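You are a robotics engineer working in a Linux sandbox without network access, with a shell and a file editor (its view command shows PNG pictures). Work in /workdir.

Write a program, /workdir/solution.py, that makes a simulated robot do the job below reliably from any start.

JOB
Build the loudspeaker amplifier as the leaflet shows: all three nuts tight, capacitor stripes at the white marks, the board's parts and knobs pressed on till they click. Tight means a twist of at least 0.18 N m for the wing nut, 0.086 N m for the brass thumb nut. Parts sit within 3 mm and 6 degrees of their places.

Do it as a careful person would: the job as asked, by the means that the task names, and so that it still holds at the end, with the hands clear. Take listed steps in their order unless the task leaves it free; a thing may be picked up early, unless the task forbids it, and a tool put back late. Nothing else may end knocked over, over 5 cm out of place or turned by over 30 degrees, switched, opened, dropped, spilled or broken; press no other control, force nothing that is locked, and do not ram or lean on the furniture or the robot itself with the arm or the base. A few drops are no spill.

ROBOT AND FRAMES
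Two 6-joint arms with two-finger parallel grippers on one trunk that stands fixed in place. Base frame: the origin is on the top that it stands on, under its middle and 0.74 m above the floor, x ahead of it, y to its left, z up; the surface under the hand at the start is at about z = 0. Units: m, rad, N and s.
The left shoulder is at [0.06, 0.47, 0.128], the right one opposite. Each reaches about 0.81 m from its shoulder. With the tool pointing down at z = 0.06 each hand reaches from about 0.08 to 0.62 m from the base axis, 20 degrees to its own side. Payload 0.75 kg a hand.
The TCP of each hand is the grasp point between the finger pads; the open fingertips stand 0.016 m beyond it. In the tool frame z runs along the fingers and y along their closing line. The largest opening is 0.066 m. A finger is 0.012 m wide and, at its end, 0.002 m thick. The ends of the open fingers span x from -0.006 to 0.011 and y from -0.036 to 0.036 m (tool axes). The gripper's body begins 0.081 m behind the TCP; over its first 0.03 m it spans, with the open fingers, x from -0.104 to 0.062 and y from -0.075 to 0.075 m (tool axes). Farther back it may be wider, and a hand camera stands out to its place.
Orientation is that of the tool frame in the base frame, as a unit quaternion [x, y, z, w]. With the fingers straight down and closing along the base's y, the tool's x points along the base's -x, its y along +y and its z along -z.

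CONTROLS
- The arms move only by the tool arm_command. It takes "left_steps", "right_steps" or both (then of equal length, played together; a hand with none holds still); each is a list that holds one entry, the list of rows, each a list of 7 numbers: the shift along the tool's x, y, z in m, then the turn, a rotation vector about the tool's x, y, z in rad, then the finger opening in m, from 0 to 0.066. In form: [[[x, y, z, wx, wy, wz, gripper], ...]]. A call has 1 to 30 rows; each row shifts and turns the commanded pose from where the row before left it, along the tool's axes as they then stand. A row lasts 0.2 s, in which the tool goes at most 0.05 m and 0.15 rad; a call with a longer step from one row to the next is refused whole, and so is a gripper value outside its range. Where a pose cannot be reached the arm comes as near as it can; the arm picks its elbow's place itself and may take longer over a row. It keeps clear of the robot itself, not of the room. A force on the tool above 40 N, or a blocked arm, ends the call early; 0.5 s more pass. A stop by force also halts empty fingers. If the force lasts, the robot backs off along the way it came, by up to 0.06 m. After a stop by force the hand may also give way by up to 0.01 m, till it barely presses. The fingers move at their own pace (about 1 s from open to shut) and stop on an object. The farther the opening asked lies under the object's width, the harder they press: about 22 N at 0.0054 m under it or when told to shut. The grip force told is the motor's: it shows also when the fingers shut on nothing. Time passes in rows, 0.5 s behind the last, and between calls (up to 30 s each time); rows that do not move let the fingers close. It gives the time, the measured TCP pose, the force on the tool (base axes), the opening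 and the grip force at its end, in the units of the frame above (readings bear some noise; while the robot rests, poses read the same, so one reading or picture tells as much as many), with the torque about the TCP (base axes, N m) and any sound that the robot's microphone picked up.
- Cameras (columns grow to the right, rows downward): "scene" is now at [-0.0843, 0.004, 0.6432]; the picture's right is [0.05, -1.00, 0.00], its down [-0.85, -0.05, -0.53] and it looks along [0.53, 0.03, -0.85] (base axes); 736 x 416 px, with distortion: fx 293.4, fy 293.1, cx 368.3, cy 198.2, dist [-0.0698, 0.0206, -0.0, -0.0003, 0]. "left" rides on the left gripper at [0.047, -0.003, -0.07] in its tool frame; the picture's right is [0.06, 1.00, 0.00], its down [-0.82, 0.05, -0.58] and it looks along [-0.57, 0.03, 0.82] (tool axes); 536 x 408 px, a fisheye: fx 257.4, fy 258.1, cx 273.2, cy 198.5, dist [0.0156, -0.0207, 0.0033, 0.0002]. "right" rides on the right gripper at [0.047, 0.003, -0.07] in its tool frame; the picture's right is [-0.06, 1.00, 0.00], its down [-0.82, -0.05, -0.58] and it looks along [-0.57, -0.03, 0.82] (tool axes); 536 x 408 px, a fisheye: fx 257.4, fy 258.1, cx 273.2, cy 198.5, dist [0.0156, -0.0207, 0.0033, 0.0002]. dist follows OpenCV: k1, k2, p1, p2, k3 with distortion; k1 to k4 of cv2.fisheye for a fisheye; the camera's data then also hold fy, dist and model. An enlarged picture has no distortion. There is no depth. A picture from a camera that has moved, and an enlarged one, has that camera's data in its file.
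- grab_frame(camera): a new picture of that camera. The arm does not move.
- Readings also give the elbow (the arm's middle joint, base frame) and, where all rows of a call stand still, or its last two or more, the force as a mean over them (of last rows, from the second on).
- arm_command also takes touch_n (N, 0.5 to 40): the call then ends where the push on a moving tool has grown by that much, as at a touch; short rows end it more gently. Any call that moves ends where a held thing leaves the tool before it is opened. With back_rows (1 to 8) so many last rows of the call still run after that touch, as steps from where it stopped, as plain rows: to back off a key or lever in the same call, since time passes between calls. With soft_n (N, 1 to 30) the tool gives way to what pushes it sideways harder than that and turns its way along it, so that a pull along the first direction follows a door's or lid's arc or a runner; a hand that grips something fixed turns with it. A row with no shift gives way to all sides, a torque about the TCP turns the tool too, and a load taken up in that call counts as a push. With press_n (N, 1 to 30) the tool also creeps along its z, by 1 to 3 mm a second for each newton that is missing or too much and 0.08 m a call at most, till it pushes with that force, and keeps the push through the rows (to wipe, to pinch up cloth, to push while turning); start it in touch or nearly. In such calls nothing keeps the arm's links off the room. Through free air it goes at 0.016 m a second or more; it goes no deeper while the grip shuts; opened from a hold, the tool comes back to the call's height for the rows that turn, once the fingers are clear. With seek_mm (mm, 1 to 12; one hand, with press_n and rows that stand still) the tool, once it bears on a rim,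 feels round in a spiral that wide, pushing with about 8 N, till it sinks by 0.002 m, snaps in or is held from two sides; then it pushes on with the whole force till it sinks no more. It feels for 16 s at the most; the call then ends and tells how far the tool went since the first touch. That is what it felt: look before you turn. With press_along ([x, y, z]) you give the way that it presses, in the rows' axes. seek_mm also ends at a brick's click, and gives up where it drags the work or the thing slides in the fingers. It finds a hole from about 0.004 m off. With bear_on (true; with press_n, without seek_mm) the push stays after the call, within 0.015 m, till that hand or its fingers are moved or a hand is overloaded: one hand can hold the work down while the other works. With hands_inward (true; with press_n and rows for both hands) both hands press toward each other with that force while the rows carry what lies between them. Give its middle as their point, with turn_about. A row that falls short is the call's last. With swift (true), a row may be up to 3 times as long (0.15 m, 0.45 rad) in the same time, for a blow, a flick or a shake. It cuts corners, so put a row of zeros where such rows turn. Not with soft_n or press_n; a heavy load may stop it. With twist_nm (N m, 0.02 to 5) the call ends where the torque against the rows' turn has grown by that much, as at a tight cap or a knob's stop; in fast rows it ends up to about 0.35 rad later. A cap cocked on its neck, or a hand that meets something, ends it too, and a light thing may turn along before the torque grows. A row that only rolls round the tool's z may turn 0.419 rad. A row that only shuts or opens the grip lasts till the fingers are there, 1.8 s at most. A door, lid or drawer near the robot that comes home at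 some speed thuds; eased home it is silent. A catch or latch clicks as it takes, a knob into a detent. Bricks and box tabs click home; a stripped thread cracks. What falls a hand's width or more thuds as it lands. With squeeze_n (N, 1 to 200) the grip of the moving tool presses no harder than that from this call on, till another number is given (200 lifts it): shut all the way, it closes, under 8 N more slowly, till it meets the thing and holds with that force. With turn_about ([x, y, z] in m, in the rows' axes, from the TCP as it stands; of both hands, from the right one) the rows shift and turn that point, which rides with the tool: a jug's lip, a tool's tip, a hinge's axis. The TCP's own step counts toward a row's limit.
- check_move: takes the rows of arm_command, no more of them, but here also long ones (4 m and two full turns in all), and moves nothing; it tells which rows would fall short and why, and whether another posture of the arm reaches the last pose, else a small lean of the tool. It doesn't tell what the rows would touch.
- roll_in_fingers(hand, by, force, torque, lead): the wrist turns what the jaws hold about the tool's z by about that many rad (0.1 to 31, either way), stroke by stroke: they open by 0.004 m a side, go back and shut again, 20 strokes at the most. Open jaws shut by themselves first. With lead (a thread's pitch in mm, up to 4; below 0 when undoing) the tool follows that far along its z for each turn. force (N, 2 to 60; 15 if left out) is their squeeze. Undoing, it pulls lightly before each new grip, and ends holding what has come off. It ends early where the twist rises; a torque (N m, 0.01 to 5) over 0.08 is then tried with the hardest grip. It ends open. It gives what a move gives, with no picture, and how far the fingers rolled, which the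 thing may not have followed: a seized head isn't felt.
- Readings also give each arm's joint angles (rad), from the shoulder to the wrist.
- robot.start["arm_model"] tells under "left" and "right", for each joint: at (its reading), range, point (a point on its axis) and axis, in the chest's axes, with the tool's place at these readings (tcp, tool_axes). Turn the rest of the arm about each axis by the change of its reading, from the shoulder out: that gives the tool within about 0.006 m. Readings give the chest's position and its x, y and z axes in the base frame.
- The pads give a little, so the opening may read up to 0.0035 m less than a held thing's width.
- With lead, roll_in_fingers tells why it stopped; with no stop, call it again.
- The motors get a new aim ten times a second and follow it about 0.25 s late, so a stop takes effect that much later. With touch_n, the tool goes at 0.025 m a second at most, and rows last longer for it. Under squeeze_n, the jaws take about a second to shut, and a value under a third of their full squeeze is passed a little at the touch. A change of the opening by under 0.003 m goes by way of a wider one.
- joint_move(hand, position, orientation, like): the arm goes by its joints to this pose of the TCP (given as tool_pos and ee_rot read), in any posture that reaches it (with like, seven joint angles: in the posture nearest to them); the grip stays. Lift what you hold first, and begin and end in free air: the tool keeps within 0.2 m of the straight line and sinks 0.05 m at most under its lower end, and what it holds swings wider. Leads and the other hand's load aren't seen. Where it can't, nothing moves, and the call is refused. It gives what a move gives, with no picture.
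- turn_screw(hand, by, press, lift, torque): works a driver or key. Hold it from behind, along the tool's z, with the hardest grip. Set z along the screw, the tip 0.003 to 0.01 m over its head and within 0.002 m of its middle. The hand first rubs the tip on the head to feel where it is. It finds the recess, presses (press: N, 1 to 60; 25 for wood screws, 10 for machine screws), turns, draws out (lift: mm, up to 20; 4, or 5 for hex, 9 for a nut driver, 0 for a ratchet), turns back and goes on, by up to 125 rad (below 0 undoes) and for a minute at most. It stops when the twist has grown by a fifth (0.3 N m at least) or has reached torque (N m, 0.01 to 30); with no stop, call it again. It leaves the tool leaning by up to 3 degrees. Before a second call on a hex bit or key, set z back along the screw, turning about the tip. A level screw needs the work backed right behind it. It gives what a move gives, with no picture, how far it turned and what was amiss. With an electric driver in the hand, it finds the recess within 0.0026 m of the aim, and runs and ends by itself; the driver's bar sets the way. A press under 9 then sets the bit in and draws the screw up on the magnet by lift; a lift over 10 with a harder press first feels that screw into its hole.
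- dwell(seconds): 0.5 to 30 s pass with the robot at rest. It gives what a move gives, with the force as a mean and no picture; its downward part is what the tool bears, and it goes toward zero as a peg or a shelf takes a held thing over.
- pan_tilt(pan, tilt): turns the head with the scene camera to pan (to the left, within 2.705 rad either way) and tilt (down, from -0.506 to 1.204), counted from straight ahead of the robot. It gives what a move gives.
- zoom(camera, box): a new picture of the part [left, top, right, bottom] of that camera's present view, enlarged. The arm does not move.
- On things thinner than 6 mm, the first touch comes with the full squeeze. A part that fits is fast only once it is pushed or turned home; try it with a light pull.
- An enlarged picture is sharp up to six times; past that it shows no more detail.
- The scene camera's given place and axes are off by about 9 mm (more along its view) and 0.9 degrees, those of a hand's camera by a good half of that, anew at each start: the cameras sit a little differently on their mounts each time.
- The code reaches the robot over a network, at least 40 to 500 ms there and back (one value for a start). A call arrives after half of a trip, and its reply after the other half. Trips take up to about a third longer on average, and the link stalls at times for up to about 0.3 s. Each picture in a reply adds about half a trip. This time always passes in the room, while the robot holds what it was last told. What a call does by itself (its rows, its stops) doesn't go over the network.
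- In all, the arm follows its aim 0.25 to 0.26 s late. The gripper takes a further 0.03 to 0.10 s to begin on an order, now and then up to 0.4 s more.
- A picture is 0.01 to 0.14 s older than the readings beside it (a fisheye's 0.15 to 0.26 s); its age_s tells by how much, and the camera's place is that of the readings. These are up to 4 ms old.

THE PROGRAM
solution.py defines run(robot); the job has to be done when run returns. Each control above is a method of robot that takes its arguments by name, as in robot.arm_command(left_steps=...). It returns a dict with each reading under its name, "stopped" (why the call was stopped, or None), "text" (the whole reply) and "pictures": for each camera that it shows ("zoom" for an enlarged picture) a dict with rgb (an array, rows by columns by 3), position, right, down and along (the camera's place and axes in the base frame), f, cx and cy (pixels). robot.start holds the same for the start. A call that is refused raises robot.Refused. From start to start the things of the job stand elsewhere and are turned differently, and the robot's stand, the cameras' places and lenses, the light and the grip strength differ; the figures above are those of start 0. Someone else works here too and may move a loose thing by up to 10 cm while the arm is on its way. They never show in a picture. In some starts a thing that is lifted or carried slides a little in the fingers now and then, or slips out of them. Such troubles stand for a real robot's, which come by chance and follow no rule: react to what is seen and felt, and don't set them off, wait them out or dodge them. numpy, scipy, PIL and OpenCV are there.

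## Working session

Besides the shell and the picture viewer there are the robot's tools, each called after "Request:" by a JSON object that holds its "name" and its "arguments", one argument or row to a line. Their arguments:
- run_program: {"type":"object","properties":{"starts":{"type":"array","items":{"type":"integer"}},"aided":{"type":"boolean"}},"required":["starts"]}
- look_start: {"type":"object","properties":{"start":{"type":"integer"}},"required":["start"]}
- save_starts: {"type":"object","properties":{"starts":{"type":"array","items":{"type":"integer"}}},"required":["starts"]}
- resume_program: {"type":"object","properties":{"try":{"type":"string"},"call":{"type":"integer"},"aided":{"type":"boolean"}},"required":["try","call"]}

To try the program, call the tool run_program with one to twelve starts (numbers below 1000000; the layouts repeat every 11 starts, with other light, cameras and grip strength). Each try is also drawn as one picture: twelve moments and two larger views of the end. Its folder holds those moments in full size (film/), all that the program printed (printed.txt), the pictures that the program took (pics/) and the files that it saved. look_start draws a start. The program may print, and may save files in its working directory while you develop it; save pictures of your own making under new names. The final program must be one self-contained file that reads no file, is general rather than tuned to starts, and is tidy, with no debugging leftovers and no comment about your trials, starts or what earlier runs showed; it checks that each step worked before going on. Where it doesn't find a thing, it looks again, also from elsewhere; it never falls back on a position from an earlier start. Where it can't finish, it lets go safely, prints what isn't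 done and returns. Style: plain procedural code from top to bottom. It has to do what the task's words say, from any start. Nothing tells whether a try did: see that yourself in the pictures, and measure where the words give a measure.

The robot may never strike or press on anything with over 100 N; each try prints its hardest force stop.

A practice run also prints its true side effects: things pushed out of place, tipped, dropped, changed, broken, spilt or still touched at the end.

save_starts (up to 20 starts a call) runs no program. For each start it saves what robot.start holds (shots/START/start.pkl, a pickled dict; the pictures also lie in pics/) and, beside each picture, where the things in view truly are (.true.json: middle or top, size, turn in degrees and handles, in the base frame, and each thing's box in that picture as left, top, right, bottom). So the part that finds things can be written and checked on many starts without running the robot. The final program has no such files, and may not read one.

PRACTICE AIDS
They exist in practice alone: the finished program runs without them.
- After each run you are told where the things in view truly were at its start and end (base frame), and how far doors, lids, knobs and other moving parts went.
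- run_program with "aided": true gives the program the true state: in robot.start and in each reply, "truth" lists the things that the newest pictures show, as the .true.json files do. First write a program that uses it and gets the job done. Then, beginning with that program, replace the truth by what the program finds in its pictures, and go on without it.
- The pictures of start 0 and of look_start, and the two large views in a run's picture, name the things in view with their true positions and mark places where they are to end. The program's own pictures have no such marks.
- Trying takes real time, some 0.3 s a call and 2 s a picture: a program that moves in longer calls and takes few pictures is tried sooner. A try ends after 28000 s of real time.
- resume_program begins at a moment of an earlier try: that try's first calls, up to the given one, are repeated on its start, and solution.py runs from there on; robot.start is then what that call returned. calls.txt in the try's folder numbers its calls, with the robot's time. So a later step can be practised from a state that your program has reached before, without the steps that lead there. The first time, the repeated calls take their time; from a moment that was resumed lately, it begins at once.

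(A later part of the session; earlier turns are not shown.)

```bash
cd /workdir && cat src/d_vision.py src/f_arms.py
```

```text
# ---------------------------------------------------------------- matching drawings to pictures

def pixels(picture, points):
    seen = moved(inv(picture['pose']), points)
    return picture['f'] * seen[..., :2] / np.maximum(seen[..., 2:], 1e-3) + picture['centre']


def rays_through(picture, spots):
    flat = (np.asarray(spots, float) - picture['centre']) / picture['f']
    return np.concatenate([flat, np.ones_like(flat[..., :1])], -1) @ picture['pose'][:3, :3].T


def on_level(picture, spots, height):
    """Where the lines of sight through these pixels meet a level plane."""
    rays, eye = rays_through(picture, spots), picture['pose'][:3, 3]
    return eye + rays * (height - eye[2]) / np.minimum(rays[..., 2:], -1e-3)


def cast(shape, pose, eye, rays):
    """Distance to the first solid along each unit ray (inf for none), and that solid's paint."""
    eye, rays = moved(inv(pose), eye), rays @ pose[:3, :3]
    towards = shape['middle'] - eye
    ray, solid = np.nonzero((towards ** 2).sum(1) - (rays @ towards.T) ** 2 < shape['extent'] ** 2)
    slope = np.einsum('kpc,kc->kp', shape['normal'][solid], rays[ray]) + 1e-12
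    crossing = (shape['offset'] - shape['normal'] @ eye)[solid] / slope
    radius = np.where(shape['radius'] > 0, shape['radius'], 10.0)[solid]
    a = (rays[ray, :2] ** 2).sum(1) + 1e-12
    b = (rays[ray, :2] * towards[solid, :2]).sum(1)
    square = b * b - a * ((towards[solid, :2] ** 2).sum(1) - radius ** 2)
    root = np.sqrt(np.maximum(square, 0))
    near = np.maximum(np.where(slope < 0, crossing, -np.inf).max(1), (b - root) / a)
    far = np.minimum(np.where(slope > 0, crossing, np.inf).min(1), (b + root) / a)
    hits = np.nonzero((square > 0) & (near < far) & (near > 0))[0]
    hits = hits[np.argsort(-near[hits])]
    distance, paint = np.full(len(rays), np.inf), np.zeros(len(rays), int)
    distance[ray[hits]], paint[ray[hits]] = near[hits], shape['paint'][solid[hits]]
    return distance, paint


def cast_all(things, eye, rays):
    """As cast, for several (shape, pose) pairs; also tells which of them is hit (-1 for none)."""
    distance, paint, which = np.full(len(rays), np.inf), np.zeros(len(rays), int), np.full(len(rays), -1)
    for index, (shape, pose) in enumerate(things):
        reach, colour = cast(shape, pose, eye, rays)
        nearer = reach < distance
        distance[nearer], paint[nearer], which[nearer] = reach[nearer], colour[nearer], index
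    return distance, paint, which


def outline(picture, shape, pose, others=(), step=5.0):
    """The thing's edges as this picture should show them, with the paints on their two sides."""
    eye = picture['pose'][:3, 3]
    local_eye = moved(inv(pose), eye)
    pixel = max(norm(local_eye - shape['centre']), 0.05) / picture['f']
    use = np.nonzero(shape['rank'] % max(1, int(step * pixel / shape['pitch'] + 0.5)) == 0)[0]
    local, side = shape['point'][use], shape['side'][use, None]
    away = (local_eye - local) * [1, 1, 0]
    share = np.minimum(shape['radius'][shape['owner'][use], None] * abs(side) / norm(away, axis=1)[:, None], 1)
    local = local + share ** 2 * away + side * share * np.sqrt(1 - share ** 2) * np.cross(UP, away)
    point = moved(pose, local)
    spot = pixels(picture, point)
    height, width = picture['rgb'].shape[:2]
    keep = (spot > 3).all(1) & (spot < [width - 4, height - 4]).all(1) & ((point - eye) @ picture['pose'][:3, 2] > 0.02)
    use, local, point, spot = use[keep], local[keep], point[keep], spot[keep]
    things = [(shape, pose), *others]
    along = pixels(picture, point + 0.1 * MM * shape['direction'][use] @ pose[:3, :3].T) - spot
    keep = cast_all(things, eye, unit(point - eye))[0] > norm(point - eye, axis=1) - 0.3 * MM
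    keep &= norm(along, axis=1) > 0.2 * 0.1 * MM * picture['f'] / norm(point - eye, axis=1)
    local, point, spot, normal = local[keep], point[keep], spot[keep], unit(along[keep])[:, ::-1] * [1, -1]
    rays = unit(rays_through(picture, np.vstack([spot - 1.2 * normal, spot + 1.2 * normal])))
    distance, paint, which = (value.reshape(2, -1) for value in cast_all(things, eye, rays))
    flip = distance[1] < distance[0]
    normal[flip] *= -1
    paint[:, flip], which[:, flip] = paint[::-1, flip], which[::-1, flip]
    keep = (which[0] == 0) & (paint[0] != paint[1])
    return dict(local=local[keep], spot=spot[keep], normal=normal[keep], inner=paint[0, keep], outer=paint[1, keep])


def faces(picture, shape, pose, others=()):
    """Pixels spread over the thing with the paints to expect there, and the share of it that is in view."""
    eye = picture['pose'][:3, 3]
    corners = pixels(picture, moved(pose, np.where(np.indices((2, 2, 2)).reshape(3, -1).T, shape['low'], shape['high'])))
    spot = np.stack(np.meshgrid(*np.linspace(corners.min(0), corners.max(0), 17).T), -1).reshape(-1, 2)
    rays = unit(rays_through(picture, spot))
    distance, paint = cast(shape, pose, eye, rays)
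    seen = (distance < cast_all(others, eye, rays)[0]) & (spot > 1).all(1) & (spot < np.array(picture['rgb'].shape[1::-1]) - 2).all(1)
    return spot[seen], paint[seen], seen.sum() / max(np.isfinite(distance).sum(), 1)


def to_hsv(picture, rgb):
    return cv2.cvtColor(rgb.astype(np.float32) * picture['gain'], cv2.COLOR_RGB2HSV)


def likeness(hsv, paint):
    """How well colours fit a paint, from 0 to 1."""
    hue0, hue1, sat0, sat1, val0, val1 = np.moveaxis(PAINT_RANGES[paint], -1, 0)
    hue = np.abs((hsv[..., 0] - (hue0 + hue1) / 2 + 180) % 360 - 180) - (hue1 - hue0) / 2
    sat = np.maximum(sat0 - hsv[..., 1], hsv[..., 1] - sat1)
    val = np.maximum(val0 - hsv[..., 2], hsv[..., 2] - val1)
    return np.clip(1 - np.maximum(np.maximum(hue / 8, sat / 0.12), val / 0.12), 0, 1)


def match_edges(picture, edges, span):
    """Looks up to span pixels to both sides of each edge point: offset of the best edge, and its merit."""
    steps = np.arange(-span - 3, span + 4, dtype=np.float32)
    across = edges['spot'][:, None] + edges['normal'][:, None] * steps[:, None]
    along = edges['normal'][:, None, ::-1] * [1, -1]
    profile = sum(cv2.remap(picture['rgb'], (across + k * along).astype(np.float32), None, cv2.INTER_LINEAR,
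                            borderMode=cv2.BORDER_REPLICATE).astype(np.float32) for k in (-1.2, 0, 1.2)) / 3
    light = profile ** 1.5
    change = norm(light[:, 2:] - light[:, :-2], axis=2)
    contrast = norm(profile[:, 4:-2] - profile[:, 2:-4], axis=2) / (20 + 0.25 * profile[:, 3:-3].max(2))
    hsv = to_hsv(picture, profile)
    inner, outer = (likeness(hsv, edges[side][:, None]) for side in ('inner', 'outer'))
    before, after = np.maximum(inner[:, :-6], inner[:, 1:-5]), np.minimum(inner[:, 6:], inner[:, 5:-1])
    beyond = np.where(edges['outer'][:, None] == PAINT['any'], 1 - after, np.maximum(outer[:, 6:], outer[:, 5:-1]))
    left, middle, right = change[:, 1:-3], change[:, 2:-2], change[:, 3:-1]
    merit = contrast ** 2 / (contrast ** 2 + 0.3 ** 2) * (0.2 + 0.8 * before) * (0.4 + 0.6 * beyond)
    merit *= (middle >= left) & (middle > right)
    best = (merit * (1 - 0.5 * (steps[3:-3] / span) ** 2) * (1 + 0.1 * np.minimum(contrast, 2))).argmax(1)
    pick = np.arange(len(best)), best
    fine = 0.5 * (right - left)[pick] / np.maximum((2 * middle - left - right)[pick], 1e-6)
    return best - span + np.clip(fine, -0.5, 0.5), merit[pick]


def spread(shifts, turns, axes=np.eye(3)):
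    """The weight of a belief about a pose, from its spreads (mm and degrees) along three axes."""
    weight = np.zeros((6, 6))
    weight[:3, :3] = axes[:3, :3] / (np.ones(3) * shifts * MM) ** 2 @ axes[:3, :3].T
    weight[3:, 3:] = axes[:3, :3] / np.radians(np.ones(3) * turns) ** 2 @ axes[:3, :3].T
    return weight


def edge_slopes(picture, point, normal, origin):
    """How each edge point moves across its edge (pixels) when the thing is nudged."""
    seen = moved(inv(picture['pose']), point)
    slope = np.c_[normal, -(normal * seen[:, :2]).sum(1) / seen[:, 2]] * picture['f'] / seen[:, 2:]
    slope = slope @ picture['pose'][:3, :3].T
    return np.c_[slope, np.cross(point - origin, slope)]


def unseen(pose):
    return dict(pose=pose, score=0.0, edges=0.0, count=0, share=0.0, weight=np.zeros((6, 6)))


def fit(picture, shape, pose, belief, others=(), spans=(8, 5, 3, 2), expected=None, step=5.0):
    """Moves the drawing onto the picture's edges. The belief ties it to the expected pose.

    Gives the pose, scores from 0 to 1 (in all, and for the edges alone), how much is in view (edge points, share)
    and what that tells (a weight).
    """
    expected = pose if expected is None else expected
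    found = unseen(pose)
    for span in spans:
        edges = outline(picture, shape, pose, others, step)
        if len(edges['spot']) < 8:
            return found
        offset, merit = match_edges(picture, edges, span)
        goal = edges['spot'] + offset[:, None] * edges['normal']
        for scale in (span, span / 2, span / 3, span / 4):
            point = moved(pose, edges['local'])
            miss = ((goal - pixels(picture, point)) * edges['normal']).sum(1)
            slopes = edge_slopes(picture, point, edges['normal'], pose[:3, 3])
            trust = merit / (1 + (miss / scale) ** 2) ** 2 / 1.5
            weight = slopes.T * trust @ slopes
            pull = slopes.T @ (trust * miss) + belief @ twist_between(pose, expected)
            pose = nudged(pose, np.linalg.solve(weight + belief, pull))
        found.update(pose=pose, score=float(np.mean(merit / (1 + (miss / 1.2) ** 4))), count=len(miss), weight=weight)
    spot, paint, found['share'] = faces(picture, shape, pose, others)
    found['edges'] = found['score']
    if len(spot):
        columns, rows = np.round(spot).astype(int).T
        found['score'] *= float(likeness(to_hsv(picture, picture['rgb'][None, rows, columns])[0], paint).mean())
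    return found


def facing(picture, point, radius, pixel):
    """The picture around a point, as a camera turned towards it would show it at this size of pixel."""
    eye = picture['pose'][:3, 3]
    along = unit(point - eye)
    right = unit(np.cross(picture['pose'][:3, 1], along))
    half = int(radius / pixel) + 4
    view = dict(pose=frame(np.c_[right, np.cross(along, right), along], eye), f=norm(point - eye) / pixel,
                centre=np.array([half, half], float), gain=picture['gain'])
    finer = int(np.clip(picture['f'] / view['f'] + 0.5, 1, 4))
    axis = (np.arange((2 * half + 1) * finer) + 0.5) / finer - 0.5
    source = pixels(picture, eye + rays_through(view, np.stack(np.meshgrid(axis, axis), -1))).astype(np.float32)
    rgb = cv2.remap(picture['rgb'], source, None, cv2.INTER_LINEAR, borderMode=cv2.BORDER_REPLICATE)
    view['rgb'] = cv2.resize(rgb, (2 * half + 1, 2 * half + 1), interpolation=cv2.INTER_AREA)
    return view


def search(picture, shape, poses, reach, others=(), detail=22):
    """Slides the drawing, in each of these poses, up to reach over the picture. Gives the poses, best first."""
    pixel = shape['size'] / detail
    view = facing(picture, moved(poses[0], shape['centre']), reach + 1.3 * shape['size'], pixel)
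    smooth = cv2.GaussianBlur(view['rgb'].astype(np.float32), (0, 0), 0.7)
    scale = 4 * (20 + 0.25 * smooth.max(2))
    dx, dy = cv2.Sobel(smooth, -1, 1, 0), cv2.Sobel(smooth, -1, 0, 1)
    strength = [norm(dx * np.cos(a) + dy * np.sin(a), axis=2) / scale for a in np.arange(8) * np.pi / 8]
    strength = [np.maximum(strength[k] - 0.7 * strength[(k + 4) % 8], 0) for k in range(8)]
    hsv = to_hsv(view, view['rgb'])
    maps = np.array([cv2.blur(s / (s + 0.25), (2, 2), anchor=(0, 0)) for s in strength] +
                    [likeness(hsv, paint) for paint in range(len(PAINTS))], np.float32)
    side, limit = maps.shape[1], int(reach / pixel)
    slides = np.stack(np.meshgrid(*[np.arange(-limit, limit + 1)] * 2), -1).reshape(-1, 2)
    slides = slides[norm(slides, axis=1) <= limit + 0.5]
    results = []
    for pose in poses:
        edges = outline(view, shape, pose, others, 2.5)
        if len(edges['spot']) < 8:
            continue
        way = np.round(np.arctan2(edges['normal'][:, 1], edges['normal'][:, 0]) * 8 / np.pi).astype(int) % 8
        free = edges['outer'] == PAINT['any']
        inside, paint, _ = faces(view, shape, pose, others)
        layer = np.r_[way, 8 + edges['inner'], 8 + np.where(free, edges['inner'], edges['outer']), 8 + paint]
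        spot = np.vstack([edges['spot'], edges['spot'] + 0.5 - 1.6 * edges['normal'],
                          edges['spot'] + 0.5 + 1.6 * edges['normal'], inside + 0.5]).astype(int).clip(limit, side - 1 - limit)
        weight = np.r_[np.r_[np.full(len(way), 0.45), np.full(len(way), 0.25), np.where(free, -0.2, 0.2)] / (len(way) + 4),
                       np.full(len(paint), 0.5) / (len(paint) + 2)].astype(np.float32)
        index = ((layer * side + spot[:, 1]) * side + spot[:, 0]).astype(np.int32)
        score = maps.ravel()[(slides @ [1, side]).astype(np.int32)[:, None] + index] @ weight + 0.2 * free.mean()
        middle = moved(pose, shape['centre'])
        place = on_level(view, pixels(view, middle) + slides[score.argmax()], middle[2])
        results.append((score.max(), shift(*(place - middle)) @ pose))
    return [pose for _, pose in sorted(results, key=lambda result: -result[0])]


def likeliest(picture, shape, poses, others):
    """Of poses in which a thing fills the same room, the one whose paints fit the picture best."""
    view = facing(picture, moved(poses[0], shape['centre']), 1.2 * shape['size'], shape['size'] / 36)
    eye, hsv = view['pose'][:3, 3], to_hsv(view, view['rgb']).reshape(-1, 3)
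    rays = unit(rays_through(view, np.argwhere(np.ones(view['rgb'].shape[:2]))[:, ::-1]))
    hidden = cast_all(others, eye, rays)[0]
    scores = []
    for pose in poses:
        distance, paint = cast(shape, pose, eye, rays)
        seen = distance < hidden
        scores.append((likeness(hsv[seen], paint[seen]) - 0.4).sum())
    return poses[int(np.argmax(scores))]


# ---------------------------------------------------------------- the arms

SHOULDERS = {'left': np.array([0.06, 0.47, 0.128]), 'right': np.array([0.06, -0.47, 0.128])}
JOINTS_LOW = np.array([-2.6, -1.1, 0.44, -2.0, 0.3, -2.88])
JOINTS_HIGH = np.array([2.6, 1.17, 2.9, 2.0, 2.14, 2.88])
WIDEST, SHUT = 0.066, 0.0007
ARMS = {}


def turned(axis, angle):
    c, s, zero = np.cos(angle), np.sin(angle), 0 * angle
    rows = [[c, zero, s], [zero, zero + 1, zero], [-s, zero, c]] if axis == 'y' else [[c, -s, zero], [s, c, zero], [zero, zero, zero + 1]]
    return np.moveaxis(np.array(rows), (0, 1), (-2, -1))


def links(hand, joints):
    """The ideal arm's tool pose, and the places of its upper arm's corner, its elbow and its wrist."""
    q = np.moveaxis(joints, -1, 0)
    upper = turned('z', q[0]) @ turned('y', q[1])
    fore = upper @ turned('y', q[2])
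    corner = SHOULDERS[hand] + 0.3 * upper[..., 2]
    elbow = corner + 0.0595 * upper[..., 0]
    wrist = elbow + 0.3 * fore[..., 2]
    pose = np.zeros(joints.shape[:-1] + (4, 4))
    pose[..., :3, :3] = fore @ turned('z', q[3]) @ turned('y', q[4]) @ turned('z', q[5])
    pose[..., :3, 3], pose[..., 3, 3] = wrist + 0.2 * pose[..., :3, 2], 1
    return pose, corner, elbow, wrist


def ideal_joints(hand, pose):
    """The ideal arm's joint angles for a tool pose; out of reach, those of the arm stretched towards it."""
    x, y, z = np.moveaxis(pose[..., :3, 3] - 0.2 * pose[..., :3, 2] - SHOULDERS[hand], -1, 0)
    upper, kink = np.hypot(0.0595, 0.3), np.arctan2(0.0595, 0.3)
    bend = np.arccos(np.clip((x * x + y * y + z * z - upper ** 2 - 0.09) / (0.6 * upper), -1, 1))
    waist = np.arctan2(y, x)
    shoulder = np.arctan2(np.hypot(x, y), z) - np.arctan2(0.3 * np.sin(bend), upper + 0.3 * np.cos(bend)) - kink
    rest = np.swapaxes(turned('z', waist) @ turned('y', shoulder + bend + kink), -1, -2) @ pose[..., :3, :3]
    return np.stack([waist, shoulder, bend + kink, np.arctan2(rest[..., 1, 2], rest[..., 0, 2]),
                     np.arccos(np.clip(rest[..., 2, 2], -1, 1)), np.arctan2(rest[..., 2, 1], -rest[..., 2, 0])], -1)


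def tool_pose(hand, joints=None):
    """Where the fingers truly are at these joint readings (or at the latest ones)."""
    arm = ARMS[hand]
    return arm['base'] @ links(hand, (arm['joints'] if joints is None else joints) + arm['offsets'])[0] @ arm['tool']


def joints_for(hand, pose):
    arm = ARMS[hand]
    return ideal_joints(hand, inv(arm['base']) @ pose @ inv(arm['tool'])) - arm['offsets']


def within_limits(hand, joints):
    true = joints + ARMS[hand]['offsets']
    return ((true > JOINTS_LOW) & (true < JOINTS_HIGH)).all(-1)


def read_pose(reply, hand):
    return frame(Rotation.from_quat(reply[hand + '_ee_rot']).as_matrix(), reply[hand + '_tool_pos'])


def take_readings(reply):
    for hand, arm in ARMS.items():
        if hand + '_tool_pos' in reply:
            arm.update(joints=ideal_joints(hand, read_pose(reply, hand)), width=reply[hand + '_width'])


def call(control, **arguments):
    try:
        reply = getattr(WORLD['robot'], control)(**arguments)
    except WORLD['robot'].Refused as refusal:
        raise RuntimeError(str(refusal))
    take_readings(reply)
    WORLD['clicked'] |= 'click' in reply['text']
    note_call(control, arguments, reply)  # DBG
    return reply


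def aim_for(hand, joints, way):
    """The pose to command so that joints which sag and drag, having last moved this way, end at these readings."""
    reach = 0.3 * np.sin(joints[1]) + 0.06 * np.cos(joints[1]) + 0.3 * np.sin(joints[1] + joints[2]) - 0.4
    sag = np.array([0, -6 - 60 * reach, 1 + 35 * reach, 0, -2, 0])
    drag = np.array([2.5, 11 + 20 * reach, 7, 2.8, 3.2, 3.2])
    return links(hand, joints + (sag + way * drag) / 1000)[0]


def row_between(start, end, opening):
    step = inv(start) @ end
    return [*map(float, step[:3, 3]), *map(float, rotation_vector(step)), float(opening)]


def send(hand, rows, **options):
    """Runs rows on one arm, and keeps track of the pose that it is told to hold."""
    arm = ARMS[hand]
    reply = call('arm_command', **{hand + '_steps': [rows]}, **options)
    for row in rows:
        arm['aim'] = arm['aim'] @ frame(rotation(row[3:6]), row[:3])
    if reply['stopped'] or 'press_n' in options:
        arm.update(aim=links(hand, arm['joints'])[0], way=np.zeros(6), loaded=True)
    return reply


def follow(hand, path, rest=0, bearing=False):
    """Moves through joint readings, a row for each, and then rests so many rows. With bearing, it may end against something."""
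    arm = ARMS[hand]
    for first in range(0, len(path), 26):
        part = np.vstack([arm['joints'], path[first:first + 26]])
        if not arm['loaded']:
            arm['aim'] = aim_for(hand, part[0], arm['way'])
        aim, rows, arm['loaded'] = arm['aim'], [], bearing
        for index in range(1, len(part)):
            change = part[min(index + 2, len(part) - 1)] - part[max(index - 3, 0)]
            arm['way'] = np.sign(change) * (abs(change) > 0.0005)
            goal = aim_for(hand, part[index], arm['way'])
            rows.append(row_between(aim, goal, arm['opening']))
            aim = goal
        rows += [row_between(aim, aim, arm['opening'])] * (rest if first + 26 >= len(path) else 0)
        stopped = send(hand, split_rows(rows))['stopped']
        if stopped:
            raise RuntimeError(stopped)


def split_rows(rows):
    """Divides the rows that are longer than a row may be."""
    short = []
    for *step, opening in rows:
        parts = int(max(norm(step[:3]) / 0.049, norm(step[3:]) / 0.149)) + 1
        short += [[value / parts for value in step] + [opening]] * parts
    return short[:30]


def glide(hand, goal, speed=0.05, rest=0, bearing=False):
    """Moves the tool along a straight line."""
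    start = tool_pose(hand)
    twist = twist_between(start, goal)
    count = int(max(norm(twist[:3]) / (0.2 * speed), norm(twist[3:]) / 0.1)) + 1
    poses = np.array([nudged(start, twist * (index + 1) / count) for index in range(count)])
    follow(hand, joints_for(hand, poses), rest, bearing)


def by_wrist(hand, joints, point, miss):
    """The readings at which the wrist alone has moved a point of the tool by a miss (x, y and turn about the vertical)."""
    poses = tool_pose(hand, joints + 1e-4 * np.eye(7, 6)[3:])
    slopes = [np.r_[(moved(pose, point) - moved(poses[3], point))[:2], twist_between(poses[3], pose)[5]] for pose in poses[:3]]
    return joints + np.r_[0, 0, 0, 1e-4 * np.linalg.lstsq(np.transpose(slopes), miss, rcond=0.02)[0]]


def miss_of(pose, goal, point):
    return np.r_[moved(goal, point) - moved(pose, point), twist_between(pose, goal)[5]]


def lower_onto(hand, goal, point, heights, tolerance):
    """Comes down on a pose from these heights, so that a point of the tool (in its frame) ends on its place.

    The large joints stick when they turn back, so they only go down, and the wrist makes up for the miss sideways.
    """
    arm = ARMS[hand]
    glide(hand, raised(goal, heights[0]), 0.025)
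    glide(hand, raised(goal, heights[1]), 0.012)
    for index, height in enumerate([*heights[2:], 0, 0, 0, 0]):
        miss = miss_of(tool_pose(hand), goal, point)
        note('lower', -miss * 1000)  # DBG
        drop = min(miss[2] + height, 0) * (miss[2] + height < -1.2 * MM)
        if index >= len(heights) - 1 and not drop and norm(miss[:2]) < tolerance and abs(miss[3]) < 0.012:
            break
        joints = joints_for(hand, raised(tool_pose(hand), drop))
        joints = by_wrist(hand, joints, point, miss[[0, 1, 3]])
        follow(hand, np.linspace(arm['joints'], joints, int(-drop / (2 * MM)) + 2)[1:])


def roll(hand, angle, count, **options):
    """Turns the hand about its own axis in so many rows; with no angle, it stands still."""
    return send(hand, [[0.0] * 5 + [float(angle / count), float(ARMS[hand]['opening'])]] * count, **options)


def press(hand, force, count, **options):
    """Pushes straight down with a force (N) for so many rows."""
    return roll(hand, 0, count, press_n=force, press_along=[-float(value) for value in tool_pose(hand)[2, :3]], **options)


def steer(hand, path, **options):
    """Commands joint readings, a row for each, with no allowance for drag; at the present ones, that takes the load off."""
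    arm = ARMS[hand]
    aims = [arm['aim']] + [aim_for(hand, joints, 0) for joints in path]
    arm.update(way=np.zeros(6), loaded=True)
    return send(hand, split_rows([row_between(start, end, arm['opening']) for start, end in zip(aims, aims[1:])]), **options)


def set_grip(hand, opening):
    ARMS[hand]['opening'] = min(opening, WIDEST)
    return roll(hand, 0, 2)


def raised(pose, height):
    return shift(z=height) @ pose
```

```bash
cd /workdir && cat src/j_skills.py src/k_job.py
```

```text
# ---------------------------------------------------------------- looking closely

def around(hand, point, but=None):
    """What may hide or back a thing near this point in a hand's picture."""
    sunk = [(shape, raised(pose, -2 * MM)) for shape, pose in fixtures()[1:] + things_in_place(but)]
    return near(sunk, point, 0.05) + [fingers_of(hand)]


def look_at(hand, thing):
    """Fits a loose thing where it is expected in a hand's picture."""
    kind, pose = thing['kind'], thing['pose']
    shape, reach = SHAPES[kind], 0.008
    picture = hand_picture(hand, corners_of(shape, pose, reach))
    middle = moved(pose, shape['centre'])
    angles = np.radians(np.arange(-90, 90, 12) if kind == 'wing nut' else (0, -6, 6))
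    poses = [nudged(pose, np.r_[0, 0, 0, 0, 0, angle]) for angle in angles]
    belief = spread_about(middle, pose, (6, 6, 1.2), (3, 3, 10))
    found = best_fit(picture, kind, poses, reach, belief, around(hand, middle, thing))
    note('look', kind, found['score'], found['share'], twist_between(pose, found['pose']) * 1000)  # DBG
    note_fit('look ' + kind, picture, [(shape, found['pose'])], around(hand, middle, thing))  # DBG
    return found


def look_in_hand(hand):
    """Fits the held part between the fingers. Gives whether it has slid; if so, it is known in its new grip."""
    held = ARMS[hand]['held']
    shape = SHAPES[held['kind']]
    picture = hand_picture(hand, corners_of(shape, tool_pose(hand) @ held['grip'], 0.004))
    tool, fingers = tool_pose(hand), [fingers_of(hand)]
    pose, pads = tool @ held['taken'], moved(tool, PAD_POINT)
    picture['gain'] = 1.4 * picture['gain']
    firm = spread_about(pads, pose, (0.6, 0.15, 0.12), (0.3, 0.3, 0.8), tool)
    still = fit(picture, shape, pose, firm, fingers, (10, 7, 5, 3, 2))
    loose = spread_about(pads, pose, (3, 0.3, 3), (1, 8, 4), tool)
    rough = facing(picture, moved(pose, shape['centre']), 1.5 * shape['size'] + 0.004, min(shape['size'] / 40, 0.4 * MM))
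    found = fit(rough, shape, pose, loose, fingers, (14, 10, 7, 5, 3), step=3)
    found = fit(picture, shape, found['pose'], loose, fingers, (6, 4, 3, 2), pose)
    slid = found['score'] > 1.3 * still['score'] + 0.04
    for one in (still, found):  # DBG
        note('in hand', held['kind'], one['score'], one['count'], twist_between(held['taken'], inv(tool) @ one['pose']) * 1000, slid)  # DBG
    found = found if slid else still
    note_fit('hand ' + held['kind'], picture, [(shape, found['pose'])], fingers)  # DBG
    held['grip'] = inv(tool) @ found['pose']
    if slid:
        held['taken'] = held['grip']
    return slid


def look_at_seat(hand, kind, seat):
    """Where a seat is for this arm, from a wide picture of what carries it. The chassis is known anew from that."""
    carrier, pose = STEPS[kind][0], carrier_pose(kind)
    shape, point = SHAPES[carrier], (pose @ seat)[:3, 3]
    picture = hand_picture(hand)
    others = [one for one in things_in_place() if one[0] is not shape] + [fingers_of(hand)] + held_by(hand)
    belief = spread_about(point, pose, (2.5, 2.5, 1.5), (0.6, 0.6, 0.8))
    found = fit(picture, shape, pose, belief, others, (12, 9, 7, 5, 3, 2))
    if found['edges'] < 0.5:
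        belief = spread_about(point, pose, (8, 8, 1.5), (0.6, 0.6, 3))
        wider = fit(picture, shape, pose, belief, others, (36, 28, 20, 14, 9, 7, 5, 3, 2))
        found = wider if wider['edges'] > found['edges'] + 0.05 else found
    note('seat', kind, found['score'], found['edges'], found['count'], twist_between(pose @ seat, found['pose'] @ seat) * 1000)  # DBG
    note_fit('seat ' + kind, picture, [(shape, found['pose'])], others)  # DBG
    if found['edges'] < 0.2:
        raise RuntimeError(f'the {carrier} is not where it was')
    follow_chassis(pose @ seat, found['pose'] @ seat)
    return found['pose'] @ seat


def look_at_seated(hand, thing):
    """Finds a part's seat, and how high the part stands over it (None if the part isn't there)."""
    kind = thing['kind']
    seat = look_at_seat(hand, kind, thing['seat'])
    thing['pose'] = turned_like(seat, thing['pose']) if kind in NUTS else seat
    found = look_at(hand, thing)
    sight = unit(moved(found['pose'], SHAPES[kind]['centre']) - (tool_pose(hand) @ ARMS[hand]['mount'])[:3, 3])
    off = found['pose'][:3, 3] - seat[:3, 3]
    off -= sight * (off[:2] @ sight[:2]) / (sight[:2] @ sight[:2] + 0.03)
    turn = twist_between(seat, spun_like(kind, found['pose'], seat))[5]
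    note('SEATED', kind, found['score'], off * 1000, np.degrees(turn), thing['fast'], tru())  # DBG
    if kind in NUTS:
        thing['pose'] = turned_like(seat, found['pose'])
    return seat, off[2] if found['score'] > 0.15 and norm(off[:2]) < 4 * MM else None


def turned_like(pose, like):
    """The pose turned about its z so as to come nearest to another."""
    turn = pose[:3, :3].T @ like[:3, :3]
    return pose @ about_z(np.arctan2(turn[1, 0] - turn[0, 1], turn[0, 0] + turn[1, 1]))


def spun_like(kind, pose, like):
    """Of the poses that a part can't be told from, the one nearest to another."""
    if PARTS[kind][2] == 0:
        return turned_like(pose, like)
    return min((pose @ spin for spin in spins(kind)), key=lambda one: norm(twist_between(one, like)[3:]))


# ---------------------------------------------------------------- handling a part

def grips(hand, width):
    return -4.5 * MM < ARMS[hand]['width'] - width < 2 * MM


def missed(thing):
    WORLD['misses'].append((thing['kind'], thing['pose']))
    thing.update(pose=None, last=thing['pose'])
    raise RuntimeError(f'the {thing["kind"]} is not where it was')


def sits_as_planned(move):
    """Looks at the held part, and tells whether it sits in the fingers nearly as the move has it."""
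    thing, planned = move['thing'], inv(move['hold'])
    if ARMS[move['hand']]['width'] < SHUT:
        raise RuntimeError(f'the {thing["kind"]} has slipped out')
    look_in_hand(move['hand'])
    thing['grip'] = spun_like(thing['kind'], thing['grip'], planned)
    change = twist_between(planned, thing['grip'])
    return norm(change[:3]) < 5 * MM and norm(change[3:]) < 0.2


def take(move):
    """Picks a part up. Gives False if it lies or sits otherwise than the move was planned for."""
    hand, thing = move['hand'], move['thing']
    arm, kind = ARMS[hand], thing['kind']
    arm['opening'] = min(move['width'] + 2 * PLAY, WIDEST)
    travel(hand, raised(move['start'] @ move['hold'], HOVER), 2)
    thing['pose'] = move['start']
    found = look_at(hand, thing)
    if found['score'] < 0.25 / (1 + misses_at(kind, thing['pose'])):
        missed(thing)
    thing['pose'] = pose = spun_like(kind, found['pose'], move['start'])
    change = twist_between(move['start'], pose)
    if norm(change[:3]) > 6 * MM or norm(change[3:]) > 0.2:
        note('REPLAN', change * 1000)  # DBG
        return False
    arm['opening'] = min(move['width'] + PLAY, WIDEST)
    goal = (turned_like(pose, move['start']) if is_round(kind) else pose) @ move['hold']
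    lower_onto(hand, goal, PAD_POINT, (0.022, 0.012, 0.005), 1.1 * MM)
    note('at grip', twist_between(goal, tool_pose(hand)) * 1000)  # DBG
    if norm(miss_of(tool_pose(hand), goal, PAD_POINT)[:3]) > 4.5 * MM:
        raise RuntimeError(f'the fingers do not get round the {kind}')
    grip = inv(tool_pose(hand)) @ pose
    set_grip(hand, 0.0)
    note('shut', arm['width'] * 1000, move['width'] * 1000, twist_between(goal, tool_pose(hand)) * 1000)  # DBG
    if arm['width'] < SHUT:
        missed(thing)
    if not grips(hand, move['width']):
        raise RuntimeError(f'the fingers did not close on the {kind} as they should')
    middle = moved(grip, np.array(GRIPS[kind][0]) * MM)
    grip = shift(y=-middle[1]) @ grip
    thing.update(pose=None, last=pose, grip=grip, taken=grip, width=move['width'])
    arm['held'] = thing
    glide(hand, raised(goal, HOVER), 0.03, 2)
    return sits_as_planned(move)


def height_over(hand, seat):
    return (inv(seat) @ tool_pose(hand) @ ARMS[hand]['held']['grip'])[2, 3]


def bring(move, height):
    """Carries the held part to a height over its goal. Tells whether it still sits as planned."""
    travel(move['hand'], raised(move['goal'], height) @ inv(move['thing']['grip']), 2)
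    return sits_as_planned(move)


def sink(hand, seat, level):
    """Lowers the held part to a level over a seat, or till it stays well behind. Gives the height that it gets to."""
    start, first = tool_pose(hand), height_over(hand, seat)
    aim = height = first
    while aim > level and height - aim < 4 * MM:
        aim = max(level, aim - (9 * MM if aim == first else 6 * MM if first - aim < 15 * MM else 12 * MM))
        glide(hand, raised(start, aim - first), 0.01, 1, bearing=True)
        height = height_over(hand, seat)
        note('sink', height * 1000, aim * 1000)  # DBG
    return height


def feel_about(hand, seat, level):
    """Slides the held part in widening rings, bearing lightly, till it sinks to a level. Tells whether it did."""
    grip = ARMS[hand]['held']['grip']
    point = moved(grip, (0, 0, SHAPES[ARMS[hand]['held']['kind']]['low'][2]))
    for radius in np.array([1.2, 2.0, 2.8, 3.6]) * MM:
        pose = raised(tool_pose(hand), -2.5 * MM)
        middle = miss_of(pose, seat @ inv(grip), point)[[0, 1, 3]]
        ring = [middle + (*polar(radius * min(index, 3, 17 - index) / 3, 26 * index, 0)[:2], 0) for index in range(18)]
        follow(hand, [by_wrist(hand, joints_for(hand, pose), point, miss) for miss in ring], 1, bearing=True)
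        note('ring', radius * 1000, (inv(seat) @ tool_pose(hand) @ grip)[:3, 3] * 1000)  # DBG
        if height_over(hand, seat) < level + 1.5 * MM and sink(hand, seat, level - 3 * MM) < level:
            return True
    return False


def withdraw(hand, opening):
    """Takes the load off the hand, opens it and lifts it clear."""
    steer(hand, [ARMS[hand]['joints']])
    set_grip(hand, opening)
    glide(hand, raised(tool_pose(hand), HOVER), 0.03, 2)


def let_go(hand):
    thing, ARMS[hand]['held'] = ARMS[hand]['held'], None
    thing['pose'] = tool_pose(hand) @ thing['grip']
    withdraw(hand, thing['width'] + 0.7 * PLAY)


def set_down(move):
    """Rests the held part somewhere, to be taken in another grip."""
    hand, thing = move['hand'], move['thing']
    if not bring(move, HOVER):
        return
    lower_onto(hand, raised(move['goal'], 4 * MM) @ inv(thing['grip']), PAD_POINT, (0.012, 0.004), 3 * MM)
    sink(hand, frame(None, move['goal'][:3, 3]), -3 * MM)
    let_go(hand)
    thing.update(pose=shift(*(thing['pose'] - move['goal'])[:2, 3]) @ move['goal'], fumbles=0)
    found = look_at(hand, thing)
    if found['score'] < 0.25:
        raise RuntimeError(f'the {thing["kind"]} does not rest as it was set down')
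    thing['pose'] = found['pose']


def lay_down(hand):
    """Puts the held part on the nearest free spot in whatever way it hangs."""
    thing = ARMS[hand]['held']
    shape = SHAPES[thing['kind']]
    for spot in sorted(free_spots(shape['size'], room(thing)), key=lambda spot: norm(spot - tool_pose(hand)[:3, 3])):
        pose = about_z(np.arctan2(*(spot - SHOULDERS[hand])[1::-1])) @ about_y(np.pi)
        lowest = min(moved(pose @ thing['grip'], shape['point'])[:, 2].min(), -0.017)
        pose = shift(*spot - [*moved(pose @ thing['grip'], shape['centre'])[:2], lowest]) @ pose
        if within_limits(hand, joints_for(hand, raised(pose, HOVER))):
            travel(hand, raised(pose, HOVER))
            sink(hand, frame(None, (pose @ thing['grip'])[:3, 3]), -2 * MM)
            let_go(hand)
            thing.update(pose=None, last=thing['pose'], fumbles=0)
            return


def entry_of(kind, seat):
    """How far over its seat a part meets its guide; the plain studs are shorter than the threaded ones."""
    plain = kind == 'spacer' and (seat[0, 3] - BOARD_MIDDLE * MM) * seat[1, 3] < 0
    return (STEPS[kind][2] - 4 * plain) * MM


def thread_on(move, seat):
    """Gets the held part onto its bolt, stud, shaft or holes. Tells whether it did."""
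    hand, thing = move['hand'], move['thing']
    kind = thing['kind']
    entry = entry_of(kind, move['seat'])
    level = entry - 2.5 * MM
    lower_onto(hand, raised(seat, entry + 2.5 * MM) @ inv(thing['grip']), moved(thing['grip'], (0, 0, SHAPES[kind]['low'][2])),
               (0.016, 0.009, 0.004), 0.7 * MM)
    note('offered', twist_between(seat, tool_pose(hand) @ thing['grip']) * 1000)  # DBG
    checkpoint('offered ' + kind, move, seat)  # DBG
    snap(hand, 'offered ' + kind, corners_of(SHAPES[kind], seat, 0.012))  # DBG
    height = sink(hand, seat, level - 3 * MM)
    note('sunk', (inv(seat) @ tool_pose(hand) @ thing['grip'])[:3, 3] * 1000)  # DBG
    snap(hand, 'sunk ' + kind, corners_of(SHAPES[kind], seat, 0.012))  # DBG
    if height < level or feel_about(hand, seat, level):
        return True
    snap(hand, 'felt ' + kind, corners_of(SHAPES[kind], seat, 0.012))  # DBG
    press(hand, 6, 3, seek_mm=4)
    note('sought', (inv(seat) @ tool_pose(hand) @ thing['grip'])[:3, 3] * 1000)  # DBG
    snap(hand, 'sought ' + kind, corners_of(SHAPES[kind], seat, 0.012))  # DBG
    return height_over(hand, seat) < level


def click_home(hand, seat):
    """Presses the held part on, harder and harder, till it clicks. Tells whether it did."""
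    for force in (6, 10, 15, 22):
        if not WORLD['clicked']:
            press(hand, force, 12)
            note('pressed', force, (inv(seat) @ tool_pose(hand) @ ARMS[hand]['held']['grip'])[:3, 3] * 1000)  # DBG
    snap(hand, 'pressed', corners_of(SHAPES[ARMS[hand]['held']['kind']], seat, 0.012))  # DBG
    return WORLD['clicked']


def put_on(move):
    """Puts the held part on its seat and lets go; a nut gets its first turn."""
    hand, thing = move['hand'], move['thing']
    kind = thing['kind']
    if not bring(move, entry_of(kind, move['seat']) + 0.022):
        return
    seat = carrier_pose(kind) @ move['seat'] if kind == 'board' else look_at_seat(hand, kind, move['seat'])
    WORLD['clicked'] = False
    if not thread_on(move, seat):
        thing['fumbles'] += 1
        glide(hand, raised(tool_pose(hand), 0.02), 0.03)
        return
    thing.update(seat=move['seat'], hand=hand, fast=False, over=inv(WORLD['chassis']) @ raised(seat @ inv(thing['grip']), HOVER))
    if kind in NUTS:
        joints, point = ARMS[hand]['joints'], moved(thing['grip'], (0, 0, 0))
        place = moved(tool_pose(hand), point)
        stroke(hand, raised(tool_pose(hand), -5 * MM), point, place, joints[5], min(joints[5] + 4, 2.1))
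    elif STEPS[kind][0] == 'board':
        thing['fast'] = click_home(hand, seat)
    else:
        thing['fast'] = sink(hand, seat, -2 * MM) < 2.5 * MM
    let_go(hand)


# ---------------------------------------------------------------- turning a nut

def twist(hand, reply):
    return -read_pose(reply, hand)[:3, 2] @ reply[hand + '_wrist_torque']


def rolled_to(hand, pose, point, place, angle):
    """The readings for a pose with the hand rolled to an angle, and a point of it brought over a place by the wrist."""
    joints = np.r_[joints_for(hand, pose)[:5], angle]
    return by_wrist(hand, joints, point, np.r_[(place - moved(tool_pose(hand, joints), point))[:2], 0])


def stroke(hand, pose, point, place, start, end):
    """Rolls the hand from one angle to another about a point of it, which stays over a place, or till the twist grows."""
    angles = np.linspace(start, end, min(int(abs(end - start) / 0.14) + 2, 31))[1:]
    return steer(hand, [rolled_to(hand, pose, point, place, angle) for angle in angles], twist_nm=0.1)


def stroke_start(hand, pose, length, thing):
    """The wrist's reading from which strokes of this length have the most room."""
    angles = np.arange(-2.55, 2.81, 0.1) - ARMS[hand]['offsets'][5]
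    joints = np.c_[np.tile(joints_for(hand, pose)[:5], (len(angles), 1)), angles]
    gap = gaps(hand, joints, BODY_BALLS, room(thing))[1][:, :len(BODY_BALLS)].min(1)
    starts = angles[angles + length + 0.7 < angles[-1]]
    rooms = [gap[(angles > start - 0.3) & (angles < start + length + 0.7)].min() for start in starts]
    note('stroke room', max(rooms) * 1000)  # DBG
    return starts[np.argmax(np.array(rooms) - 1e-4 * starts)]


def tighten(hand, kind):
    """Turns on in small steps while the twist is high. Tells whether the nut is tight."""
    enough, slipping = NUTS[kind][2:]
    readings = []
    while len(readings) < 50 and ARMS[hand]['joints'][5] + ARMS[hand]['offsets'][5] < 2.9 and ARMS[hand]['width'] > 0.009:
        readings.append(twist(hand, roll(hand, 0.025, 2)))
        if readings[-1] > enough - 0.04:
            readings += [twist(hand, roll(hand, 0, 1)) for _ in range(3)]
        note('tighten', readings[-1], ARMS[hand]['joints'][5] * 1000, ARMS[hand]['width'] * 1000)  # DBG
        if len(readings) > 3 and np.mean(readings[-4:]) > enough or len(readings) > 15 and np.mean(readings[-12:]) > slipping:
            return True
        if len(readings) > 4 and np.mean(readings[-5:]) < 0.085:
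            break
    return False


def screw_down(hand, thing, seat, height):
    """Comes down on a nut that is on its thread, runs it down stroke by stroke and tightens it."""
    arm, kind = ARMS[hand], thing['kind']
    pitch, length = NUTS[kind][:2]
    opening = max(GRIPS[kind][1]) * MM + 1.2 * PLAY
    lean, trim = WORLD['chassis'] @ thing['over'], np.zeros(3)
    lean = shift(*-moved(lean, PAD_POINT * UP)) @ lean
    start = stroke_start(hand, shift(*moved(seat, (0, 0, 0.007))) @ lean, length, thing)
    wings = arm['joints'][5] + heading(inv(tool_pose(hand)) @ thing['pose'])
    for count in range(20):
        begin = start + ((wings - start + 0.3) % np.pi - 0.3) * (kind == 'wing nut')
        place = moved(seat, (0, 0, max(height + 0.006, 0.0075)))
        set_grip(hand, opening)
        roll(hand, begin - arm['joints'][5], int(abs(begin - arm['joints'][5]) / 0.4) + 1)
        for _ in range(4):
            pose = shift(*place + trim * UP) @ lean
            joints = rolled_to(hand, pose, PAD_POINT, place + trim, begin)
            if count == 0:
                lower_onto(hand, tool_pose(hand, joints), PAD_POINT, (0.022, 0.012, 0.005), 1.1 * MM)
                break
            steer(hand, np.linspace(arm['joints'], joints, 3)[[-1, -1]])
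            miss = place - moved(tool_pose(hand), PAD_POINT)
            trim = np.clip(trim + 0.6 * miss, [-0.004, -0.004, -0.01], [0.004, 0.004, 0.01])
            note('regrip', miss * 1000, trim * 1000)  # DBG
            if norm(miss[:2]) < 2 * MM and abs(miss[2]) < 2.5 * MM:
                break
        if count % 3 == 0: snap(hand, 'stroke ' + kind, corners_of(SHAPES[kind], seat, 0.012))  # DBG
        set_grip(hand, 0.0)
        if arm['width'] < (min(GRIPS[kind][1]) - 3) * MM:
            raise RuntimeError(f'the fingers slip off the {kind}')
        reply = stroke(hand, pose, PAD_POINT, place + trim, begin, start + length)
        note('turn', begin, arm['joints'][5], 'w', arm['width'] * 1000, 'twist', twist(hand, reply), 'h', height * 1000, (place - moved(tool_pose(hand), PAD_POINT)) * 1000, reply['stopped'])  # DBG
        wings = arm['joints'][5]
        height -= (wings - begin) * pitch * MM / (2 * np.pi)
        thing['fast'] = bool(reply['stopped'] or twist(hand, reply) > 0.1) and tighten(hand, kind)
        if thing['fast']:
            break
    withdraw(hand, opening)


# ---------------------------------------------------------------- the job

def make_fast(thing):
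    """Looks at a part that has been put on its seat, and counts it done or goes on with it."""
    hand, kind = thing['hand'], thing['kind']
    over = WORLD['chassis'] @ thing['over']
    if norm((tool_pose(hand) - over)[:3, 3]) > 0.012:
        travel(hand, over, 2)
    seat, height = look_at_seated(hand, thing)
    if height is None:
        thing.update(pose=None, last=seat, seat=None)
        raise RuntimeError(f'the {kind} has not stayed on its seat')
    if thing['fast'] and height < 3.5 * MM:
        thing['done'] = True
    elif kind in NUTS:
        screw_down(hand, thing, seat, min(max(height, 0), entry_of(kind, thing['seat']) - 4 * MM))
    else:
        thing['done'] = True
        note('NOT FAST', kind)  # DBG


def advance(kind):
    """Takes the next step towards filling a seat for this kind of part."""
    checkpoint('advance ' + kind)  # DBG
    TN[:] = [kind.split()[0] if 'knob' not in kind else 'knob']  # DBG
    holder = next((hand for hand, arm in ARMS.items() if arm['held']), None)
    begun = [thing for thing in WORLD['things'] if thing['seat'] is not None and not thing['done']]
    known = [thing for thing in loose_things(kind) if thing['pose'] is not None]
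    if begun:
        return make_fast(begun[0])
    if holder:
        move = plan(ARMS[holder]['held'], holder, ARMS[holder]['held']['fumbles'] < 2)
    elif known:
        move = min((plan(thing) for thing in known), key=lambda move: move['cost'])
    else:
        return hunt(loose_things(kind)[0])
    if np.isinf(move['cost']):
        if holder:
            lay_down(holder)
        raise RuntimeError(f'no hand gets at the {kind}')
    note('MOVE', kind, move['hand'], move['cost'], 'seat' if move['seat'] is not None else 'rest', move['goal'][:3, 3], 'lean', np.degrees(np.arccos(-move['hold'][2, 2])), 'w', move['width'], holder)  # DBG
    if kind == 'board' and move['seat'] is not None and not holder:
        travel(move['hand'], raised(move['goal'] @ move['hold'], HOVER), 2)
        look_at_seat(move['hand'], kind, move['seat'])
    if holder or take(move):
        set_down(move) if move['seat'] is None else put_on(move)


def recover():
    """After a trouble: lets go of what shouldn't be held, lifts the hands clear and looks over the bench."""
    for hand, arm in ARMS.items():
        thing = arm['held']
        if thing and (arm['width'] < SHUT or thing['seat'] is not None):
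            arm['held'], thing['last'] = None, tool_pose(hand)
            thing['pose'] = None if thing['seat'] is None else carrier_pose(thing['kind']) @ thing['seat']
        if tool_pose(hand)[2, 3] < 0.11:
            withdraw(hand, 0.0 if arm['held'] else max(arm['opening'], arm['width'] + 0.7 * PLAY))
    look_over()


def build():
    """Goes through the leaflet's steps, and gives up on one only after many troubles."""
    for kind in STEPS:
        troubles, upset = 0, False
        for _ in range(30 * PARTS[kind][0]):
            if not free_seats(kind):
                break
            try:
                if upset:
                    recover()
                upset = False
                advance(kind)
            except RuntimeError as trouble:
                note('TROUBLE', kind, trouble)  # DBG
                troubles, upset = troubles + 1, True
                if troubles > 6 + 2 * PARTS[kind][0]:
                    raise
        else:
            raise RuntimeError(f'the {kind} does not go on')


def stand_clear():
    for hand, arm in ARMS.items():
        if arm['held'] and arm['width'] > SHUT and arm['held']['seat'] is None:
            lay_down(hand)
        elif tool_pose(hand)[2, 3] < 0.11:
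            withdraw(hand, max(arm['opening'], arm['width'] + 0.7 * PLAY))
        park(hand)


def run(robot):
    wake(robot)
    try:
        survey()
        for hand in ARMS:
            find_mount(hand)
            calibrate(hand)
        build()
    except RuntimeError as trouble:
        print('Stopped:', trouble)
    checkpoint('end')  # DBG
    try:
        stand_clear()
    except RuntimeError as trouble:
        print('The hands could not be parked:', trouble)
    missing = [kind for kind in STEPS if free_seats(kind)]
    print('Not done: ' + ', '.join(missing) if missing else 'The amplifier is built.')
```

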